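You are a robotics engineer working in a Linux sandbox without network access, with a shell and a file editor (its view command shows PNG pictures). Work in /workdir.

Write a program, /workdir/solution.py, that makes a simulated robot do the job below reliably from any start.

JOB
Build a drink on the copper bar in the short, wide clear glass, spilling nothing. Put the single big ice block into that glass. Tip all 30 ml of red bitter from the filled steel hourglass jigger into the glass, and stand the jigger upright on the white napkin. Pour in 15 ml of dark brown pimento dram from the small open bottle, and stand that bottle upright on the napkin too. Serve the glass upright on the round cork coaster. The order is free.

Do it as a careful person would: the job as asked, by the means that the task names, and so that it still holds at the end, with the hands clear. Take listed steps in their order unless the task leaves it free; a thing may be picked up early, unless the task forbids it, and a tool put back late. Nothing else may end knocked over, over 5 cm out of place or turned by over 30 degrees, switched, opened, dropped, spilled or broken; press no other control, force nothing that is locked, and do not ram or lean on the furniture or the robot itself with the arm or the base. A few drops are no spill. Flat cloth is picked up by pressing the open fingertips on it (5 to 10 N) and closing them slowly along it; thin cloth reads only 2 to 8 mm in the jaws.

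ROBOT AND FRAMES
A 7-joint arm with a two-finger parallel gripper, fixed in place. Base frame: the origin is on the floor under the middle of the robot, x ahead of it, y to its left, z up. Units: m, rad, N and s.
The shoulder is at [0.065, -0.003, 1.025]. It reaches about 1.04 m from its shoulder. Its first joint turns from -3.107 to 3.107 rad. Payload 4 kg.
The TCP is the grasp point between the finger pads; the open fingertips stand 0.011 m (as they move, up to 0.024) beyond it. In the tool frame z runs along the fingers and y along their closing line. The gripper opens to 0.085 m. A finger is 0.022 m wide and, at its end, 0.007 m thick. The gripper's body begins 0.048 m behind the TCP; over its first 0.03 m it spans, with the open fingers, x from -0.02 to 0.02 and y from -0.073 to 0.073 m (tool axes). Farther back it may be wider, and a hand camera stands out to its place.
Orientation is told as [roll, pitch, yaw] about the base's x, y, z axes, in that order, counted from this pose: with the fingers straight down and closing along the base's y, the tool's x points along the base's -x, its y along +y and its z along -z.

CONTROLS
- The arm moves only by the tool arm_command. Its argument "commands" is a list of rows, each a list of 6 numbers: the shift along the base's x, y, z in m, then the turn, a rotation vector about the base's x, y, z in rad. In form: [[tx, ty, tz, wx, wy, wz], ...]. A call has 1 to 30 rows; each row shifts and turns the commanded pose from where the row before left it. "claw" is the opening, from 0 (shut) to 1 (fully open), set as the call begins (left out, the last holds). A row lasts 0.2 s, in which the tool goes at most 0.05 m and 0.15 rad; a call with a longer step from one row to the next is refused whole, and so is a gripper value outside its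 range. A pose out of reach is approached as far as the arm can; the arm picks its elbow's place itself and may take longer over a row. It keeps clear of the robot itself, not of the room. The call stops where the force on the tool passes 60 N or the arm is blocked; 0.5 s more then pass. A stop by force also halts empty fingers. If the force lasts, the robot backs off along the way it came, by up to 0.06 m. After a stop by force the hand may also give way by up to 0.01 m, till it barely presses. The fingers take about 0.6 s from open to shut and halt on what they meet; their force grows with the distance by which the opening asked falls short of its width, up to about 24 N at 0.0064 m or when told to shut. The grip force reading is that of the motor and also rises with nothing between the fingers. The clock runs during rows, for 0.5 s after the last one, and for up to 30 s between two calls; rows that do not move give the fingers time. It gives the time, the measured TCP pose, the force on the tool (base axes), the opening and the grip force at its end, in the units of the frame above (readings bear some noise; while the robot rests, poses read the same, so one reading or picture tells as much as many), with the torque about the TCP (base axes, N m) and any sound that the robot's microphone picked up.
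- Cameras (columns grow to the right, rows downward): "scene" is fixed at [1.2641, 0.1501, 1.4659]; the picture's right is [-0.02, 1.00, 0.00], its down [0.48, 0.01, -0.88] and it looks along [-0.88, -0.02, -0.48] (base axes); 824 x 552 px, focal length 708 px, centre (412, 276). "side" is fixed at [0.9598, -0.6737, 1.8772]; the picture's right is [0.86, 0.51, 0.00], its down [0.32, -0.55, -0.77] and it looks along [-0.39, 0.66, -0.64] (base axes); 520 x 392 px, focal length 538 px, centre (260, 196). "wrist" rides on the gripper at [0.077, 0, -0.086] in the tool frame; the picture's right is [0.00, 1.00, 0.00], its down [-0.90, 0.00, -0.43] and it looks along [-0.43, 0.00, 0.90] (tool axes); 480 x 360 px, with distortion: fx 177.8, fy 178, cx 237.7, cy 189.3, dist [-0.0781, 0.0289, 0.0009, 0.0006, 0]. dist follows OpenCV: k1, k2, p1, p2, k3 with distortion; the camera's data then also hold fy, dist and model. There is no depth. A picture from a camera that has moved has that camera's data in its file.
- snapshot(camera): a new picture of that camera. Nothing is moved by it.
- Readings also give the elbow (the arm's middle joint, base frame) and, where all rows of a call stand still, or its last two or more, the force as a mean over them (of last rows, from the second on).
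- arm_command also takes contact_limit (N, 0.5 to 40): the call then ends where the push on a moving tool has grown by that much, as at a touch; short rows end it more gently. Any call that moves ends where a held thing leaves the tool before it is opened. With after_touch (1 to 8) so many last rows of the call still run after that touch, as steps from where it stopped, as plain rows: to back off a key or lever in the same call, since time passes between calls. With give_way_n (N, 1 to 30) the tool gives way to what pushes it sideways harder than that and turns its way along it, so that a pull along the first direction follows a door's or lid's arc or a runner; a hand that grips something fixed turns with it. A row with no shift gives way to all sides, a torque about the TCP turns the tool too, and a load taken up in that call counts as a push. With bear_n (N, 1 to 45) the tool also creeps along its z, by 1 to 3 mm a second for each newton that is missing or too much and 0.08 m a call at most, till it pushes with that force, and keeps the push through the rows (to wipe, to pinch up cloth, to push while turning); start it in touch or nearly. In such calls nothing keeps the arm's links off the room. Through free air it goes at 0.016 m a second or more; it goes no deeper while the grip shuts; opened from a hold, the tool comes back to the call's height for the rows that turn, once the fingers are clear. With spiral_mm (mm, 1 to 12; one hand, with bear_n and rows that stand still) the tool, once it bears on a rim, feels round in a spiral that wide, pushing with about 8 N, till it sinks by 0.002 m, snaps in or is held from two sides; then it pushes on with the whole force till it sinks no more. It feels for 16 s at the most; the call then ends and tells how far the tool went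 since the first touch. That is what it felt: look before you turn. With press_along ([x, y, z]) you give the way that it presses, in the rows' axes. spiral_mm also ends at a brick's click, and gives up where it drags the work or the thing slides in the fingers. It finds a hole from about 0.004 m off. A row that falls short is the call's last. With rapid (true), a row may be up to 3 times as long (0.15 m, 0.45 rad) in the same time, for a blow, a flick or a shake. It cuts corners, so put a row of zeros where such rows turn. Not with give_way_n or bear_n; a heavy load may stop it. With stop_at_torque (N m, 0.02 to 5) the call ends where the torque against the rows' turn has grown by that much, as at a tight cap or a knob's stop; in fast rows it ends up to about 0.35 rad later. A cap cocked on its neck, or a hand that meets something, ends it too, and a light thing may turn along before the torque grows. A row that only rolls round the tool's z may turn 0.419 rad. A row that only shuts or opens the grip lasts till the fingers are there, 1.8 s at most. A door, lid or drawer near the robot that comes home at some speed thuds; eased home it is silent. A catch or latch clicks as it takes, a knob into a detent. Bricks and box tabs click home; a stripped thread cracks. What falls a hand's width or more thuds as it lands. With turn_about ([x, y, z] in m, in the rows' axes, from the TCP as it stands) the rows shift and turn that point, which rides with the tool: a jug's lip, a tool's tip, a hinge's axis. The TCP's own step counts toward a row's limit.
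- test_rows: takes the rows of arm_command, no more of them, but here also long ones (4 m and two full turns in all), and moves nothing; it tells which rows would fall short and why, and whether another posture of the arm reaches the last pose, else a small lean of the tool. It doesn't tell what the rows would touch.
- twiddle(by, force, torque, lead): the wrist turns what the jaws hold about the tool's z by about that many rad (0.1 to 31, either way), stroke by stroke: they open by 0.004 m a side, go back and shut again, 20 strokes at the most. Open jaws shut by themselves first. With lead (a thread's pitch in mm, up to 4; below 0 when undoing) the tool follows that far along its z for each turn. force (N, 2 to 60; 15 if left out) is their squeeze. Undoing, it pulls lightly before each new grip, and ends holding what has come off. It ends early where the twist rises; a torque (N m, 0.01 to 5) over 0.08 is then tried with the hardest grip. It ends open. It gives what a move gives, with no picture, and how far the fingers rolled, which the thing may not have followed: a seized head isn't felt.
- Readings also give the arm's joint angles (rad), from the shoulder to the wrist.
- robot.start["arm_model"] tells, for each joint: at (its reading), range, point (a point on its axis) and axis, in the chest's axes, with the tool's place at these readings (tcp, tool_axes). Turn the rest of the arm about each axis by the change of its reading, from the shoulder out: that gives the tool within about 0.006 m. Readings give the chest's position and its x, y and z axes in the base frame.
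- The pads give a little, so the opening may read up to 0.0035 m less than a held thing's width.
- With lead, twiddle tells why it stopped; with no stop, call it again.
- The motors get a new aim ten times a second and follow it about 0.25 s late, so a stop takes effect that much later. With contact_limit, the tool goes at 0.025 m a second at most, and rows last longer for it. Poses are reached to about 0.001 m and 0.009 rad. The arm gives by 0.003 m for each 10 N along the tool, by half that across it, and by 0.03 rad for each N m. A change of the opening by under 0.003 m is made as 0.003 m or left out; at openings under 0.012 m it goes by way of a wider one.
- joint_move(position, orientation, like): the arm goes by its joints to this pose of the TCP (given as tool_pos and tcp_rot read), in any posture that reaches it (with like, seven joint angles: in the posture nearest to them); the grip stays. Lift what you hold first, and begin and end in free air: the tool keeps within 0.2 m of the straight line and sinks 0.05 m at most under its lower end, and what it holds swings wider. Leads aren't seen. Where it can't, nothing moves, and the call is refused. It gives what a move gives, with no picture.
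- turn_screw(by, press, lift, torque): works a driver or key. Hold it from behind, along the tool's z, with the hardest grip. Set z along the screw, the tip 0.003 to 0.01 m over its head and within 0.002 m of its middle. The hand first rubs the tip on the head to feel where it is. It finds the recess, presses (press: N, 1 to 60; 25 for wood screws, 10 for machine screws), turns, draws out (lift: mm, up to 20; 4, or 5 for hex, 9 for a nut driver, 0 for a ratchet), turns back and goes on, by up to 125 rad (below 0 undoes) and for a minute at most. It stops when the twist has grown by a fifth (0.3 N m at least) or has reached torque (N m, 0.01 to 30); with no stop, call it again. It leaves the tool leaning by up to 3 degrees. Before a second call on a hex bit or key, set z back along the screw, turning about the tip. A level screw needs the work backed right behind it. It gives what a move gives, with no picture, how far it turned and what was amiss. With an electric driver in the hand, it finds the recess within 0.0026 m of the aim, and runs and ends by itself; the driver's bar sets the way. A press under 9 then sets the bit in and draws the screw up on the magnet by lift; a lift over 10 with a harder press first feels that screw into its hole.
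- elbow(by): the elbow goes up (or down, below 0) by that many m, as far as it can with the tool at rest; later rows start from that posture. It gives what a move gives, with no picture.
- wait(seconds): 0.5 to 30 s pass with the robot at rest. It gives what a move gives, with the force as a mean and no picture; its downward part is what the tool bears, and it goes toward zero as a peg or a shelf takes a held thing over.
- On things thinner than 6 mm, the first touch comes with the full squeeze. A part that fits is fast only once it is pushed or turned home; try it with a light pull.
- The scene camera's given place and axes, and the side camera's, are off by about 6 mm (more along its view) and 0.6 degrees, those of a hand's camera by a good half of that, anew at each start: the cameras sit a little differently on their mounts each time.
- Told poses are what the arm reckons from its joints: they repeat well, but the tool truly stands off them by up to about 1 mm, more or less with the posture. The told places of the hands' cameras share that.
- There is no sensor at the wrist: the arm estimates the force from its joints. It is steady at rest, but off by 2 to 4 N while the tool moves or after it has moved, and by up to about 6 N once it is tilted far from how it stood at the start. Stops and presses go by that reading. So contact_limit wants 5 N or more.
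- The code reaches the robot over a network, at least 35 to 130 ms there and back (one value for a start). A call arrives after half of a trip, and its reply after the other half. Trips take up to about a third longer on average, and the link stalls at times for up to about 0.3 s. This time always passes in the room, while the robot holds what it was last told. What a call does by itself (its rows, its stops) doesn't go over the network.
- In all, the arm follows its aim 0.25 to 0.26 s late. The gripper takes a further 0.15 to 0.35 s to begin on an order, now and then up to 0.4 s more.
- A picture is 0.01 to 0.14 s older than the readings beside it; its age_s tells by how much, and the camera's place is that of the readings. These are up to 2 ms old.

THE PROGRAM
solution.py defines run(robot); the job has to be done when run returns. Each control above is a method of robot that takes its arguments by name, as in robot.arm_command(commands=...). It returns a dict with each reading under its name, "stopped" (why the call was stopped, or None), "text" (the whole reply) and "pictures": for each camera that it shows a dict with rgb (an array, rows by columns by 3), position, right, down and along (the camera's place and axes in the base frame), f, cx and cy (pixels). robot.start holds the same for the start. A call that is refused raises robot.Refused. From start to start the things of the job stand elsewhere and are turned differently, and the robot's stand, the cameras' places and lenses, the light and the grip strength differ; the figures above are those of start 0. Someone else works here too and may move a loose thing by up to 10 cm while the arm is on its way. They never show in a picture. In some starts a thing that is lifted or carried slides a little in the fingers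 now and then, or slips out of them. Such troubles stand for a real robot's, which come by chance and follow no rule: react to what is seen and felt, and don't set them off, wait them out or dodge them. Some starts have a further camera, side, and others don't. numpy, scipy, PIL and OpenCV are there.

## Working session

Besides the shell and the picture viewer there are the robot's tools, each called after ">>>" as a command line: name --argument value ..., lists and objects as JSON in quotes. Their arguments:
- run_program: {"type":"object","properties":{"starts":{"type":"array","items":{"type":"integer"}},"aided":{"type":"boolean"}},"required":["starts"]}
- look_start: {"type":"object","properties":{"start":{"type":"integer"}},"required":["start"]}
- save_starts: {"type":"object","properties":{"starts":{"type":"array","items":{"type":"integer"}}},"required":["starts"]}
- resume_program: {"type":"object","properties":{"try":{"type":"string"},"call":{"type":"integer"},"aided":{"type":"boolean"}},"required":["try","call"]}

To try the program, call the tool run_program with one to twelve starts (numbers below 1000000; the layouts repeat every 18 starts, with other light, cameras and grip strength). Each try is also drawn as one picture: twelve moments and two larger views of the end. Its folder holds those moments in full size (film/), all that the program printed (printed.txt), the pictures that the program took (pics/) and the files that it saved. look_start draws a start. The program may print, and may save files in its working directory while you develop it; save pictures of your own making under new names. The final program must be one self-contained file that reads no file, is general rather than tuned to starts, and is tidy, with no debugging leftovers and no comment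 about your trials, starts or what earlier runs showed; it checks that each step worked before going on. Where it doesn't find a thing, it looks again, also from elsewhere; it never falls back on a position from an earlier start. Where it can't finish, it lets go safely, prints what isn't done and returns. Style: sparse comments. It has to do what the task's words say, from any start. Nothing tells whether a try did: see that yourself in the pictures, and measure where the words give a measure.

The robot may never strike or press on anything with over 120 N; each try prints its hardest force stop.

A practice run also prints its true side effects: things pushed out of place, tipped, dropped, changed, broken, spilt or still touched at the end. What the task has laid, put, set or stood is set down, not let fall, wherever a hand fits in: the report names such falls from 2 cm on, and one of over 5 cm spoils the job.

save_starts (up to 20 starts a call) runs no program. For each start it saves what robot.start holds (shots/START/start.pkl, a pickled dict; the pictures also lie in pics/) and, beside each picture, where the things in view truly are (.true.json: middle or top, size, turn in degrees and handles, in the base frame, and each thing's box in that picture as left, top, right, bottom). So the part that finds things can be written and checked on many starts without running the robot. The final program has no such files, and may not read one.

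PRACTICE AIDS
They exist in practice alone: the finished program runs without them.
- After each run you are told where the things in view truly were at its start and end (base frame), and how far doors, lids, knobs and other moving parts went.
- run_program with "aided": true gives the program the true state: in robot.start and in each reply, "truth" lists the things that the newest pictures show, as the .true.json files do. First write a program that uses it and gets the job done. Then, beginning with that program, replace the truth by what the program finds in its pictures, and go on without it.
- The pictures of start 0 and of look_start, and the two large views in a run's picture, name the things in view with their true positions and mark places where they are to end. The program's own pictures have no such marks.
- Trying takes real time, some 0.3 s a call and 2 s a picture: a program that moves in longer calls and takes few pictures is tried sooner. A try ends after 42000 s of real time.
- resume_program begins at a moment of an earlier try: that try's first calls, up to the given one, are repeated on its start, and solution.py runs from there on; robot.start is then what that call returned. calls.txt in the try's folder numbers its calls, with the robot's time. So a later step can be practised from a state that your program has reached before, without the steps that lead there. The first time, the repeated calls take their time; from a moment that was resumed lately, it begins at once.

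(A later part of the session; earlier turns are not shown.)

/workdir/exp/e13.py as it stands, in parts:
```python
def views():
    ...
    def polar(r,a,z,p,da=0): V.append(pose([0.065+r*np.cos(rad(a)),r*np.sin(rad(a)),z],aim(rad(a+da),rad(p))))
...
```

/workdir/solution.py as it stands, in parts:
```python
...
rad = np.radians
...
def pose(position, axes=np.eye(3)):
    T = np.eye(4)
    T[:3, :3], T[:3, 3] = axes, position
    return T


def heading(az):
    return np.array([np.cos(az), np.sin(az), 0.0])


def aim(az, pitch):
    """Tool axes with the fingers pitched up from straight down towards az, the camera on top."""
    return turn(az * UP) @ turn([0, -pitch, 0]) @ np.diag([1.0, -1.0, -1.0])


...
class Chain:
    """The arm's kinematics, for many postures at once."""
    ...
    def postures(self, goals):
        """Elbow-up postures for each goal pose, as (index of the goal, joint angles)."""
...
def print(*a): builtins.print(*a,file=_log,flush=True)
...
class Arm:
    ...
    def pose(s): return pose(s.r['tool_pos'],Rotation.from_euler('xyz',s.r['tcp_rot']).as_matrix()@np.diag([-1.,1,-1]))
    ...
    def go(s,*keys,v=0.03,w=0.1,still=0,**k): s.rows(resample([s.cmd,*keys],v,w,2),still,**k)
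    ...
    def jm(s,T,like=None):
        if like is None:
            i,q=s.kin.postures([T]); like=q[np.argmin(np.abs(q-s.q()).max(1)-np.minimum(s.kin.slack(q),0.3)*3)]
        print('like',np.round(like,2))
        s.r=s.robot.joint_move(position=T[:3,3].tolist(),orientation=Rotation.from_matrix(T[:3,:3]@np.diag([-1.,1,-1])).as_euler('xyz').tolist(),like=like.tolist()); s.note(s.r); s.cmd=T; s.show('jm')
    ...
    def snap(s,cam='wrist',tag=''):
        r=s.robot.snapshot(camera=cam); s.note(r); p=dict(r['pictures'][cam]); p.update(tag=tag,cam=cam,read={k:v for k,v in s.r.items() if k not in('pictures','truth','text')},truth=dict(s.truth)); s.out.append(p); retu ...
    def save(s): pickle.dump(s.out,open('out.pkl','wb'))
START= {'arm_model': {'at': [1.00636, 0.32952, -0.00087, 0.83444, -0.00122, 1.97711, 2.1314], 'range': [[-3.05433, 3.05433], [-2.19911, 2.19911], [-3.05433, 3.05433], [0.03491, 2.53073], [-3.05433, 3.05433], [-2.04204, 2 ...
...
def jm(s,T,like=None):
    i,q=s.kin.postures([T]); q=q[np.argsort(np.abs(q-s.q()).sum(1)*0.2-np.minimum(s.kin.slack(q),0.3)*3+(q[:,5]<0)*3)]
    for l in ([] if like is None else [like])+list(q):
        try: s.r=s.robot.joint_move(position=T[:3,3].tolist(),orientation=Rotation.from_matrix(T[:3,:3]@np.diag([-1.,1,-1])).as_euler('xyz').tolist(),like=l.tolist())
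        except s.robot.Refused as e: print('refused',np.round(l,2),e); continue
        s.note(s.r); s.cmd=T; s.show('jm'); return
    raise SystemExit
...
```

```bash
cd /workdir && ls && cat mk.sh && cat src/a_head.py src/b_kin.py && cat exp/base2.py && cat exp/e13.py
```

```text
__pycache__
exp
k1.py
k2.py
mk.sh
pics
runs
shots
solution.py
src
start0
tools.py
v
#!/bin/bash
cat src/a_head.py src/b_kin.py exp/base2.py exp/$1.py > solution.py
"""Builds the drink: glass onto the coaster, red bitter, pimento dram, ice."""
import itertools

import cv2
import numpy as np
from scipy import ndimage, optimize
from scipy.spatial.transform import Rotation

rad = np.radians
norm = np.linalg.norm
UP = np.array([0.0, 0.0, 1.0])


# ---------------------------------------------------------------- poses and kinematics

def turn(vector):
    return Rotation.from_rotvec(vector).as_matrix()


def pose(position, axes=np.eye(3)):
    T = np.eye(4)
    T[:3, :3], T[:3, 3] = axes, position
    return T


def heading(az):
    return np.array([np.cos(az), np.sin(az), 0.0])


def aim(az, pitch):
    """Tool axes with the fingers pitched up from straight down towards az, the camera on top."""
    return turn(az * UP) @ turn([0, -pitch, 0]) @ np.diag([1.0, -1.0, -1.0])


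def shifted(T, shift):
    return pose(T[:3, 3] + shift, T[:3, :3])


def place(T, points):
    return points @ np.swapaxes(T[..., :3, :3], -1, -2) + T[..., None, :3, 3]


def difference(A, B):
    """Shift and rotation vector that lead from poses A to poses B."""
    R = B[..., :3, :3] @ np.swapaxes(A[..., :3, :3], -1, -2)
    spin = Rotation.from_matrix(R.reshape(-1, 3, 3)).as_rotvec().reshape(R.shape[:-1])
    return np.concatenate([B[..., :3, 3] - A[..., :3, 3], spin], -1)


def resample(keys, step, swing, ease=0):
    """Poses along the polyline of key poses, at most step and swing apart, eased in and out."""
    keys = np.asarray(keys)
    d = difference(keys[:-1], keys[1:])
    cost = np.maximum(np.maximum(norm(d[:, :3], axis=1) / step, norm(d[:, 3:], axis=1) / swing), 1e-6)
    marks = np.r_[0, np.cumsum(cost)]
    n = int(marks[-1] + ease) + 1
    k = np.arange(n) + 0.5
    speed = np.minimum(1, np.minimum(k, n - k) / max(ease, 1e-6))
    at = np.cumsum(speed) / speed.sum() * marks[-1]
    i = np.clip(np.searchsorted(marks, at) - 1, 0, len(d) - 1)
    part = d[i] * ((at - marks[i]) / cost[i])[:, None]
    out = keys[i].copy()
    out[:, :3, 3] += part[:, :3]
    out[:, :3, :3] = turn(part[:, 3:]) @ out[:, :3, :3]
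    return out


class Chain:
    """The arm's kinematics, for many postures at once."""

    def __init__(self, start):
        model, chest = start["arm_model"], np.array(start["chest position"])
        self.zero, self.limits = np.array(model["at"]), np.array(model["range"])
        self.points = np.array(model["point"]) + chest
        self.axes = np.array(model["axis"]) / norm(model["axis"], axis=1)[:, None]
        self.tool = pose(model["tcp"] + chest, Rotation.from_matrix(np.array(model["tool_axes"]).T).as_matrix())
        self.skew = np.cross(np.eye(3), self.axes[:, None, :])

    def forward(self, q):
        """Tool poses, and a point and the axis of each joint."""
        n = len(q)
        R, t = np.broadcast_to(np.eye(3), (n, 3, 3)), np.zeros((n, 3))
        points, axes = np.empty((n, 7, 3)), np.empty((n, 7, 3))
        for i, K in enumerate(self.skew):
            points[:, i], axes[:, i] = R @ self.points[i] + t, R @ self.axes[i]
            a = (q[:, i] - self.zero[i])[:, None, None]
            R = R @ (np.eye(3) + np.sin(a) * K + (1 - np.cos(a)) * (K @ K))
            t = points[:, i] - R @ self.points[i]
        T = np.zeros((n, 4, 4))
        T[:, :3, :3], T[:, :3, 3], T[:, 3, 3] = R, t, 1
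        return T @ self.tool, points, axes

    def approach(self, q, goals, steps):
        """Least joint motion towards the goals, as the arm itself chooses it; also what is left over."""
        for _ in range(steps):
            T, points, axes = self.forward(q)
            miss = difference(T, goals)
            J = np.concatenate([np.cross(axes, T[:, None, :3, 3] - points), axes], -1)
            dq = (J @ np.linalg.solve(np.swapaxes(J, 1, 2) @ J + 1e-5 * np.eye(6), miss[..., None]))[..., 0]
            q = q + dq / np.maximum(1, np.abs(dq).max(1, keepdims=True) / 0.5)
        return q, np.abs(miss).max(1)

    def slack(self, q):
        return np.minimum(q - self.limits[:, 0], self.limits[:, 1] - q).min(-1)

    def follow(self, q, paths):
        """Joint paths along tool paths, and how well each keeps off limits and singularities (rad)."""
        n = max(len(p) for p in paths)
        goals = np.array([np.concatenate([p, np.repeat(p[-1:], n - len(p), 0)]) for p in paths])
        Q, good = [], np.full(len(q), np.inf)
        for k in range(n):
            new, miss = self.approach(q, goals[:, k], 3)
            jump = np.abs(new - q).max(1)
            good = np.minimum(good, np.where(miss < 2e-3, np.minimum(self.slack(new), 0.55 - jump), -1))
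            q = new
            Q.append(q)
        return np.stack(Q, 1), good

    def postures(self, goals):
        """Elbow-up postures for each goal pose, as (index of the goal, joint angles)."""
        seeds = np.array([[j1, 0.3, j3, 1.6, 0, j6, 0] for j6 in (1.0, -1.0)
                          for j1, j3 in ((0, 0), (0.5, 0.6), (-0.5, -0.6), (0.8, 0), (-0.8, 0))])
        index = np.repeat(np.arange(len(goals)), len(seeds))
        goals = np.asarray(goals)[index]
        q = np.tile(seeds, (len(index) // len(seeds), 1))
        wrist = goals[:, :3, 3] - 0.3 * goals[:, :3, 2]
        q[:, 0] += np.arctan2(wrist[:, 1], np.maximum(wrist[:, 0] - self.points[0, 0], 0.1))
        q, miss = self.approach(q, goals, 25)
        q = (q + np.pi) % (2 * np.pi) - np.pi
        ok = (miss < 1e-3) & (self.slack(q) > 0.04) & (self.forward(q)[1][:, 3, 2] > self.points[1, 2] + 0.2)
        return index[ok], q[ok]


import pickle, builtins
np.set_printoptions(precision=4,suppress=True,linewidth=200)
_log=open('log.txt','w')
def print(*a): builtins.print(*a,file=_log,flush=True)
Z=0.945
JIG=np.array([[0,.019],[.048,.0105],[.123,.0205]]); BOT=np.array([[0,.041],[.097,.041],[.11,.038],[.12,.033],[.13,.026],[.14,.019],[.15,.014],[.156,.013],[.19,.013]])
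def pour_pose(prof,zg,al,az,t,g,back,rim,gap=0.008,floor=0.03):
    u=heading(az); H,rl=prof[-1]
    z=np.linspace(0,H,60); r=np.interp(z,*prof.T)
    x=(z-H)*np.sin(t)+(r-rl)*np.cos(t)-back; h=(z-H)*np.cos(t)-(r-rl)*np.sin(t)
    lift=max(rim+gap-h[x>-0.038-gap].min(),Z+floor-h.min())
    lip=np.r_[g[:2],lift]-u*back
    ax=u*np.sin(t)+UP*np.cos(t); l=u*np.cos(t)-UP*np.sin(t)
    return pose(lip-ax*(H-zg)-l*rl,aim(az,al-t))
class Arm:
    def __init__(s,robot):
        s.robot=robot; s.r=robot.start; s.out=[]; s.truth={}
        s.kin=Chain(s.r if 'arm_model' in s.r else START)
        s.note(s.r); s.cmd=s.pose(); s.verbose=True
    def note(s,r):
        for t in r.get('truth') or []:
            if 'centre' in t: s.truth[t['name']]=t
    def T(s,n): return np.array(s.truth[n]['centre'])
    def pose(s): return pose(s.r['tool_pos'],Rotation.from_euler('xyz',s.r['tcp_rot']).as_matrix()@np.diag([-1.,1,-1]))
    def q(s): return np.array(s.r['joint angles'])
    def show(s,tag=''):
        r=s.r
        print(tag,'t',r['t'],np.round(s.pose()[:3,3],3),'err',np.round(difference(s.cmd,s.pose())*1e3,1),'F',r.get('mean force',r['force']),'w',r['width'],r['gripper_force'],'q',np.round(r['joint angles'],2),[l for l in r['text'].split('\n') if not l.startswith(('t:','tool_pos','tcp_rot','force','mean force','wrist_t','width','gripper_f','joint','elbow','chest'))])
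    def rows(s,poses,still=0,**k):
        P=np.array([s.cmd]+list(poses)); rows=(difference(P[:-1],P[1:]).tolist() if len(P)>1 else [])+[[0.]*6]*still
        for i in range(0,len(rows),30):
            s.r=s.robot.arm_command(commands=rows[i:i+30],**k); s.note(s.r)
            if s.r['stopped']: break
        s.cmd=P[-1]
        if s.verbose: s.show()
        if s.r['stopped'] or np.abs(difference(s.cmd,s.pose())).max()>0.02: s.cmd=s.pose()
    def go(s,*keys,v=0.03,w=0.1,still=0,**k): s.rows(resample([s.cmd,*keys],v,w,2),still,**k)
    def by(s,d,**k): s.go(shifted(s.cmd,np.array(d)),**k)
    def jm(s,T,like=None):
        if like is None:
            i,q=s.kin.postures([T]); like=q[np.argmin(np.abs(q-s.q()).max(1)-np.minimum(s.kin.slack(q),0.3)*3)]
        print('like',np.round(like,2))
        s.r=s.robot.joint_move(position=T[:3,3].tolist(),orientation=Rotation.from_matrix(T[:3,:3]@np.diag([-1.,1,-1])).as_euler('xyz').tolist(),like=like.tolist()); s.note(s.r); s.cmd=T; s.show('jm')
    def plan(s,keys):
        i,q=s.kin.postures([keys[0]]); p=resample(keys,0.03,0.12); Q,good=s.kin.follow(q,[p]*len(q)); print('good',np.round(good,2)); return q[np.argmax(np.minimum(good,0.2)-0.02*np.abs(q-s.q()).max(1))]
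    def grip(s,c,n=5): s.rows([],n,claw=c)
    def snap(s,cam='wrist',tag=''):
        r=s.robot.snapshot(camera=cam); s.note(r); p=dict(r['pictures'][cam]); p.update(tag=tag,cam=cam,read={k:v for k,v in s.r.items() if k not in('pictures','truth','text')},truth=dict(s.truth)); s.out.append(p); return p
    def save(s): pickle.dump(s.out,open('out.pkl','wb'))
START= {'arm_model': {'at': [1.00636, 0.32952, -0.00087, 0.83444, -0.00122, 1.97711, 2.1314], 'range': [[-3.05433, 3.05433], [-2.19911, 2.19911], [-3.05433, 3.05433], [0.03491, 2.53073], [-3.05433, 3.05433], [-2.04204, 2.04204], [-3.05433, 3.05433]], 'point': [[0.06, 0.0, -0.1284], [0.0645, -0.0029, 0.0], [0.1063, 0.0512, 0.1991], [0.1374, 0.1121, 0.3981], [0.2343, 0.2773, 0.4806], [0.2861, 0.3597, 0.5225], [0.2858, 0.3599, 0.3551]], 'axis': [[0.0, 0.0, 1.0], [-0.8449, 0.535, 0.0], [-0.1731, -0.2733, -0.9462], [-0.8453, 0.5343, 0.0003], [-0.4908, -0.7763, -0.3957], [-0.8456, 0.5338, 0.0015], [0.001, -0.0012, 1.0]], 'slides': [False, False, False, False, False, False, False], 'tcp': [0.2856, 0.3601, 0.213], 'tool_axes': [[-1.0, 0.0026, 0.001], [0.0026, 1.0, 0.0012], [-0.001, 0.0012, -1.0]]}, 'chest position': [-0.0001, 0.0001, 1.0249]}
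import time, os
def start_no(): return int(os.getcwd().split('start')[-1].split('/')[0])
def project(c,P):
    P=np.asarray(P,float)-c['position']; z=P@c['along']; x=P@c['right']/z; y=P@c['down']/z
    if 'dist' in c:
        k1,k2,p1,p2,k3=c['dist']; r=x*x+y*y; g=1+r*(k1+r*(k2+r*k3))
        x,y=x*g+2*p1*x*y+p2*(r+2*x*x),y*g+p1*(r+2*y*y)+2*p2*x*y
    return np.stack([c['cx']+c['f']*x,c['cy']+c.get('fy',c['f'])*y],-1)
def tilted(prof,hold,az,beta,t,g,back,rim,gap=0.006,floor=0.015):
    """hold: tool pose in the thing's frame (hand azimuth 0)"""
    u=heading(az); H,rl=prof[-1]
    back=max(back,(H+0.01)*0.93+back-H*np.sin(min(t,np.pi/2))-rl*np.cos(min(t,np.pi/2)))
    z=np.linspace(0,H,60); r=np.interp(z,*prof.T)
    x=(z-H)*np.sin(t)+(r-rl)*np.cos(t)-back; h=(z-H)*np.cos(t)-(r-rl)*np.sin(t)
    lift=max((rim+gap-h-3*np.maximum(0,-0.038-gap-x)).max(),Z+floor-h.min())
    R=turn(az*UP)@turn([0,t,0])
    return pose(np.r_[g[:2],lift]-u*back-R@[rl,0,H],R@turn(beta*UP))@hold
def jm(s,T,like=None):
    i,q=s.kin.postures([T]); q=q[np.argsort(np.abs(q-s.q()).sum(1)*0.2-np.minimum(s.kin.slack(q),0.3)*3+(q[:,5]<0)*3)]
    for l in ([] if like is None else [like])+list(q):
        try: s.r=s.robot.joint_move(position=T[:3,3].tolist(),orientation=Rotation.from_matrix(T[:3,:3]@np.diag([-1.,1,-1])).as_euler('xyz').tolist(),like=l.tolist())
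        except s.robot.Refused as e: print('refused',np.round(l,2),e); continue
        s.note(s.r); s.cmd=T; s.show('jm'); return
    raise SystemExit
Arm.jm=jm
def views():
    V=[]
    def polar(r,a,z,p,da=0): V.append(pose([0.065+r*np.cos(rad(a)),r*np.sin(rad(a)),z],aim(rad(a+da),rad(p))))
    for a in (-45,-22,0,22,45,65): polar(0.33,a,1.34,28)
    for a in (52,35,17,0,-17,-35): polar(0.50,a,1.33,24)
    for a in (-30,-10,10,28,42): polar(0.68,a,1.34,42)
    for a in (45,20,-5): polar(0.42,a,1.33,50,70)
    for a in (-30,-5,20): polar(0.42,a,1.33,50,-70)
    for a in (45,22,0,-22): polar(0.36,a,1.21,25)
    for a in (-15,5,25): polar(0.55,a,1.2,0)
    for a in (30,10,-10): polar(0.48,a,1.2,0,120)
    for a in (-10,10,30): polar(0.48,a,1.2,0,-120)
    return V
def run(robot):
    a=Arm(robot); a.verbose=False; t0=time.time()
    for c,p in robot.start['pictures'].items(): a.out.append(dict(p,tag='start',cam=c,read={},truth=dict(a.truth)))
    for k,T in enumerate(views()):
        a.jm(T); a.rows([],1); a.snap('wrist',k)
    for n,z in (('pimento dram bottle',1.21),('coaster',1.15),('ice block',1.15),('rocks glass',1.15),('jigger',1.17)):
        p=a.T(n); az=np.arctan2(p[1],p[0])
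        if n=='jigger' and p[1]>0.3: z=1.19
        a.jm(pose([p[0],p[1],1.22],aim(az,0))); a.go(pose([p[0],p[1],z],aim(az,0)),still=1); a.snap('wrist',n); a.go(pose([p[0],p[1],1.22],aim(az,0)))
    print(time.time()-t0); a.save()
```

```bash
cd /workdir && cat tools.py && cat exp/e12.py && cat exp/e11.py && ls runs | tail -50
```

```text
import json,pickle,numpy as np,cv2
KEY=['ice block','rocks glass','jigger','folded napkin','pimento dram bottle','coaster']
def load(s): return pickle.load(open(f'shots/{s}/start.pkl','rb'))
def truth(s):
    T={}
    import glob
    for f in sorted(glob.glob(f'shots/{s}/pics/*.true.json')):
        for t in json.load(open(f))['things']:
            if 'centre' in t: T.setdefault(t['name'],t)
    return T
def sheet(ims,cols,path,scale=1):
    h=max(i.shape[0] for i in ims); w=max(i.shape[1] for i in ims)
    rows=(len(ims)+cols-1)//cols
    S=np.zeros((rows*h,cols*w,3),np.uint8)
    for k,i in enumerate(ims):
        if i.ndim==2: i=np.dstack([i]*3)
        S[k//cols*h:k//cols*h+i.shape[0],k%cols*w:k%cols*w+i.shape[1]]=i
    if scale!=1: S=cv2.resize(S,None,fx=scale,fy=scale,interpolation=cv2.INTER_AREA if scale<1 else cv2.INTER_CUBIC)
    cv2.imwrite(path,S[:,:,::-1])
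def proj(c,P):
    P=np.asarray(P,float)-c['position']; z=P@c['along']; x=P@c['right']/z; y=P@c['down']/z
    if 'dist' in c:
        k1,k2,p1,p2,k3=c['dist']; r=x*x+y*y; g=1+r*(k1+r*(k2+r*k3))
        x,y=x*g+2*p1*x*y+p2*(r+2*x*x),y*g+p1*(r+2*y*y)+2*p2*x*y
    return np.stack([c['cx']+c['f']*x,c['cy']+c.get('fy',c['f'])*y],-1)
def billboard(c,xy,z0,z1,hw,res=0.00033,grid=True,gam=0.7):
    d=np.r_[xy,0]-c['position']; d[2]=0; d/=np.linalg.norm(d); r=np.array([d[1],-d[0],0])
    u=np.arange(-hw,hw,res); z=np.arange(z1,z0,-res)
    P=np.r_[xy,0.945]+u[None,:,None]*r+z[:,None,None]*np.array([0,0,1.])
    uv=proj(c,P).astype(np.float32)
    im=cv2.remap(c['rgb'],uv[...,0],uv[...,1],cv2.INTER_CUBIC)
    im=(255*(im/255.)**gam).astype(np.uint8)
    if grid:
        for k in np.arange(np.ceil(z0*100),z1*100):
            y=int((z1-k/100)/res); cv2.line(im,(0,y),(12,y),(0,255,0),1); cv2.putText(im,str(int(k*10)),(14,y+4),0,0.35,(0,255,0))
            for j in np.arange(np.ceil(-hw*100),hw*100): im[min(y,len(im)-1),min(int((j/100+hw)/res),im.shape[1]-1)]=(0,255,0) if j else (255,255,0)
    return im
LIN=(np.arange(256)/255.)**2.2
def gauge(p,g):
    xx,yy=np.mgrid[-.031:.031:.001,-.031:.031:.001]; m=xx**2+yy**2<.031**2
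    P=np.r_[g[:2],Z+0.02]+np.stack([xx[m],yy[m],0*xx[m]],1); uv=project(p,P).round().astype(int)
    ok=(uv[:,1]>4)&(uv[:,1]<355)&(uv[:,0]>=0)&(uv[:,0]<480)&(np.abs(uv[:,0]-238)>48)
    return np.log(LIN[p['rgb'][uv[ok,1],uv[ok,0]]]+1e-3).mean(0),ok.mean()
def run(robot):
    t0=time.time(); a=Arm(robot); a.verbose=False; k=start_no()//18
    stop=[0.25,0.45,0.65,0.85,1.05,1.25][k%6]; print('stop',stop)
    a.snap('scene','start')
    g=a.T('rocks glass'); R=aim(rad(135),0)
    a.jm(pose([g[0],g[1],1.19],R))
    for _ in range(3):
        a.snap(); g=a.T('rocks glass'); T=pose([g[0],g[1],1.07],R)
        if norm(T[:3,3]-a.cmd[:3,3])<0.003: break
        a.go(pose([g[0],g[1],max(1.07,a.cmd[2,3])],R),T)
    a.go(pose([g[0],g[1],1.005],R),still=2); a.grip(0); print('grip',a.r['width'],a.r['gripper_force']); a.snap(); c=a.T('coaster')
    a.by([0,0,0.02]); a.go(pose([c[0],c[1]+0.05,1.025],R),pose([c[0],c[1],1.025],R),v=0.02); a.snap(); c=a.T('coaster'); a.go(pose([c[0],c[1],1.025],R))
    a.by([0,0,-0.03],v=0.004,contact_limit=6); a.grip(1); a.by([0,0,0.2]); a.snap('wrist','empty'); a.snap('scene','empty')
    g=a.T('rocks glass'); print(a.truth['rocks glass'],time.time()-t0)
    al=rad(70 if k%12<6 else 77); ga=rad(14); zg=0.068; hold=pose([-0.004,0,zg],aim(0,al)); az=rad(75); beta=rad(-42)
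    b=np.array([.489,-.184,1.04])
    def keys(b):
        G=pose(np.r_[b[:2],Z],turn(ga*UP))@hold; pre=shifted(G,-G[:3,2]*0.056); return G,pre,shifted(pre,[0,0,0.19])
    G,pre,top=keys(b); up=shifted(G,[0,0,0.03])
    P=lambda t:tilted(BOT,hold,az,beta,rad(t),g,-0.006,Z+0.089)
    q=a.plan([top,pre,G,up]+[P(t) for t in (30,40,60,80,94)])
    a.jm(top,q); a.snap()
    if norm(a.T('pimento dram bottle')-b)>0.003: print('bottle moved',a.T('pimento dram bottle')); return
    a.go(pre,still=1); a.snap('wrist','pre')
    if norm(a.T('pimento dram bottle')-b)>0.003: print('bottle moved',a.T('pimento dram bottle')); return
    a.go(G,v=0.008,still=2); a.grip(0)
    def rep(tag,sc=False):
        if sc: a.snap('scene',tag)
        p=a.snap('wrist',tag); col,part=gauge(p,g)
        t=a.truth['pimento dram bottle']; T=a.pose(); print(tag,a.r['t'],round(time.time()-t0),np.round(T[:3,:3].T@(a.T('pimento dram bottle')-T[:3,3])*1e3,1),t['tilt'],a.r['width'],np.round(col,2),round(part,2),a.r['stopped']); a.save()
        if a.r['stopped']: raise SystemExit
        return col[0]
    rep('grip'); a.go(up,P(30),v=0.02,w=0.08); rep(30); g=a.T('rocks glass')
    a.go(*[P(t) for t in np.arange(32,65,2)],w=0.08); rep(64,True); g=a.T('rocks glass')
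    a.go(*[P(t) for t in np.arange(65,85,1)],w=0.05); c0=rep(84); t=84; last=0
    for n in range(45):
        if last<0.04: t+=1.0 if t<87 else 0.6; a.rows([P(t)])
        elif still>=3: t+=0.6; a.rows([P(t)]); still=0
        else: a.robot.wait(seconds=0.5)
        A=c0-rep(round(t,1))
        if A<0.02: c0-=A*0.7
        still=still+1 if n and A-last<0.06 and last>=0.04 else 0
        last=A
        if A>stop or t>99: break
    a.rows([P(t-3),P(t-8),P(t-14),P(t-20),P(68),P(64)]); rep('back',True); a.rows([],5); rep('settled',True)
    a.go(*[P(t) for t in np.arange(62,29,-2)],up,shifted(G,[0,0,0.01]),w=0.12)
    a.by([0,0,-0.02],v=0.004,contact_limit=8); a.grip(1); a.go(pre,v=0.015); a.go(top)
    R=aim(rad(60),0); T=pose([g[0],g[1],1.2],R); e=[.7,.1,1.3]
    keys=[T,pose([g[0],g[1],1.011],R),T,pose(e,aim(rad(60),rad(60))),pose(e,aim(rad(60),rad(122)))]
    a.jm(T,a.plan(keys)); a.snap('wrist','final'); a.snap('scene','final'); g=a.T('rocks glass')
    a.go(pose([g[0],g[1],1.08],R)); a.snap('wrist','near'); g=a.T('rocks glass')
    a.go(pose([g[0],g[1],1.08],R),pose([g[0],g[1],1.011],R),still=2); a.grip(0); a.snap('wrist','held'); a.save()
    a.go(*keys[2:],v=0.04,w=0.14,still=10); a.show(); a.snap('wrist','dumped'); print(a.r['t'],time.time()-t0,time.ctime())
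    a.save()
import time, os
def pool(p,c):
    xx,yy=np.mgrid[-.028:.028:.001,-.028:.028:.001]; m=xx**2+yy**2<.028**2
    P=c+np.stack([xx[m],yy[m],0*xx[m]],1)-p['position']; z=P@p['along']
    u=(p['cx']+p['f']*(P@p['right'])/z).round().astype(int); v=(p['cy']+p['f']*(P@p['down'])/z).round().astype(int)
    return p['rgb'][v,u].mean(0)
def run(robot):
    t0=time.time(); a=Arm(robot); a.verbose=False
    n0=int(os.getcwd().split('start')[-1].split('/')[0]) if 'start' in os.getcwd() else 0
    red=n0//18%2==1; print(os.getcwd(),red,time.ctime())
    a.snap('scene','start')
    g=a.T('rocks glass'); c=a.T('coaster'); j=np.array([.375,.298,1.006]); n=np.array([.627,.427,.948]); b=np.array([.489,-.184,1.04])
    R=aim(rad(135),0)
    a.jm(pose([g[0],g[1],1.16],R)); a.snap(); g=a.T('rocks glass'); a.go(pose([g[0],g[1],1.005],R),still=2); a.grip(0); print('grip',a.r['width'],a.r['gripper_force'])
    a.by([0,0,0.02]); a.go(pose([c[0],c[1]+0.05,1.025],R),pose([c[0],c[1],1.025],R),v=0.02)
    a.by([0,0,-0.03],v=0.004,contact_limit=6); a.grip(1); a.by([0,0,0.18]); a.snap('wrist','empty'); a.snap('scene','empty')
    g=a.T('rocks glass'); print(a.truth['rocks glass'],time.time()-t0)
    if red:
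        R=aim(rad(-15),rad(55)); zg=0.05; G=pose(np.r_[j[:2],Z+zg],R); pre=shifted(G,-R[:,2]*0.05+[0,0,0.04]); top=shifted(G,[0,0,0.17])
        az=rad(-60)
        P=lambda t:pour_pose(JIG,zg,rad(55),az,rad(t),g,0.014,Z+0.089,gap=0.005)
        over=pose(np.r_[P(20)[:2,3],Z+0.16],aim(az,rad(55)))
        N=pose(np.r_[n[:2]+[0.02,-0.05],Z+0.006+zg],aim(rad(30),rad(55)))
        q=a.plan([top,pre,G,top,over]+[P(t) for t in (20,40,60,80,98,80,60,40,20)]+[over,shifted(N,[0,0,.12]),N])
        a.jm(top,q); a.go(pre); a.go(G,v=0.015,still=2); a.grip(0)
        a.go(shifted(G,[0,0,0.12]),over,P(20),v=0.03,w=0.08); print('jig',a.r['t'],time.time()-t0)
        a.rows([P(t) for t in np.r_[23,27,31,35:101:4.5]],5); a.snap('scene','red');a.snap('wrist','red'); print('poured',a.r['t'],time.time()-t0)
        a.go(*[P(t) for t in np.arange(96,19,-4)],over,shifted(N,[0,0,.12]),shifted(N,[0,0,.012]),v=0.045,w=0.14)
        a.by([0,0,-0.02],v=0.004,contact_limit=5); a.grip(1)
        a.by(-a.cmd[:3,2]*0.06+[0,0,0.03]); a.by([0,0,0.15]); print('placed',a.r['t'],time.time()-t0)
    al=rad(70); ga=rad(12); R=aim(ga,al); zg=0.068; G=pose(np.r_[b[:2],Z+zg]-heading(ga)*0.004,R); pre=shifted(G,-R[:,2]*0.056); top=shifted(pre,[0,0,0.15])
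    az=rad(75)
    def rep(tag,w=True):
        p=a.snap('scene',tag)
        if w: a.snap('wrist',tag)
        col=pool(p,np.r_[g[:2],Z+0.022])
        t=a.truth['pimento dram bottle']; T=a.pose(); print(tag,a.r['t'],round(time.time()-t0),np.round(T[:3,:3].T@(a.T('pimento dram bottle')-T[:3,3])*1e3,1),t['tilt'],np.round(np.degrees(al-np.arctan2(T[:3,2]@heading(az),-T[2,2])),2),a.r['width'],np.round(col,1),a.r['stopped']); a.save()
        if a.r['stopped']: raise SystemExit
        return col[0]
    P=lambda t:pour_pose(BOT,zg,al,az,rad(t),g,0.004,Z+0.089,gap=0.006,floor=0.015)
    up=shifted(G,[0,0,0.06])
    over=pose(np.r_[P(20)[:2,3],Z+zg+0.06],aim(az,al))
    q=a.plan([top,pre,G,up,over]+[P(t) for t in (20,40,60,80,90)])
    a.jm(top,q); a.go(pre,still=1); a.go(G,v=0.008,still=2); a.grip(0); rep('grip')
    a.go(up,over,P(20),v=0.02,w=0.07); rep(20)
    a.go(*[P(t) for t in np.arange(22,67,2)],w=0.06); rep(66)
    a.go(*[P(t) for t in np.arange(67,83,1)],w=0.05); c0=rep(82); t=82
    while t<96:
        t+=1; a.rows([P(t)])
        if rep(t)<0.94*c0: break
    for k in range(10):
        if k in (4,7): t+=0.6; a.rows([P(t)])
        else: a.rows([],1)
        rep(t)
    a.rows([P(t-2),P(t-6),P(t-11),P(t-17),P(t-23)]); rep('back')
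    a.go(*[P(t) for t in np.arange(62,19,-4)],over,up,shifted(G,[0,0,0.012]),w=0.1); rep('end')
    a.by([0,0,-0.02],v=0.004,contact_limit=8); a.grip(1); a.go(pre,v=0.01); a.go(shifted(top,[0,0,.05]))
    R=aim(rad(60),0); T=pose([g[0],g[1],1.2],R); e=[.7,.1,1.27]
    keys=[T,pose([g[0],g[1],1.011],R),T,pose(e,aim(rad(60),rad(60))),pose(e,aim(rad(60),rad(112)))]
    a.jm(T,a.plan(keys)); a.snap('wrist','final'); a.snap('scene','final')
    a.go(keys[1],still=2); a.grip(0); a.snap('wrist','held'); a.save()
    a.go(*keys[2:],v=0.04,w=0.14,still=8); a.snap('wrist','dumped'); a.snap('scene','dumped'); print(a.r['t'],time.time()-t0,time.ctime())
    a.save()
002_start0
003_start0
004_start0
005_start0
005_start18
005_start7
006_start0
007_start0
008_start0
009_start0
010_start0
011_start0
012_start0
013_start0
014_start0
015_start0
016_start18
016_start36
016_start54
017_start108
017_start126
017_start144
017_start162
017_start180
017_start198
017_start216
017_start234
017_start252
017_start270
017_start72
017_start90
```

```bash
cd /workdir && python - <<'E'
s=open('exp/e13.py').read()
s=s.replace("for a in (-15,5,25): polar(0.55,a,1.2,0)","for a in (-15,5,25): polar(0.56,a,1.2,14)")
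s=s[:s.index("    for n,z in (('pimento")]+'''    a.save()
    for n,z,p in (('pimento dram bottle',1.2,12),('coaster',1.12,0),('ice block',1.12,0),('rocks glass',1.13,0),('jigger',1.16,0)):
        c=a.T(n); az=np.arctan2(c[1],c[0]); R=aim(az,rad(p))
        top=pose([c[0],c[1],1.24]-heading(az)*0.04,aim(az,rad(22)))
        try: a.jm(top)
        except SystemExit: continue
        a.go(pose([c[0],c[1],z],R),still=1); a.snap('wrist',n); a.go(top); a.save()
    print(time.time()-t0); a.save()
'''
open('exp/e13.py','w').write(s)
E
./mk.sh e13 && python - <<'E'
import os; os.chdir('/tmp')
exec(open('/workdir/solution.py').read())
k=Chain(START)
for n,T in enumerate(views()):
    i,q=k.postures([T]); 
    if (q[:,5]>0).sum()==0: builtins.print(n,len(q),T[:3,3])
builtins.print(len(views()))
E
```

```text
36
```

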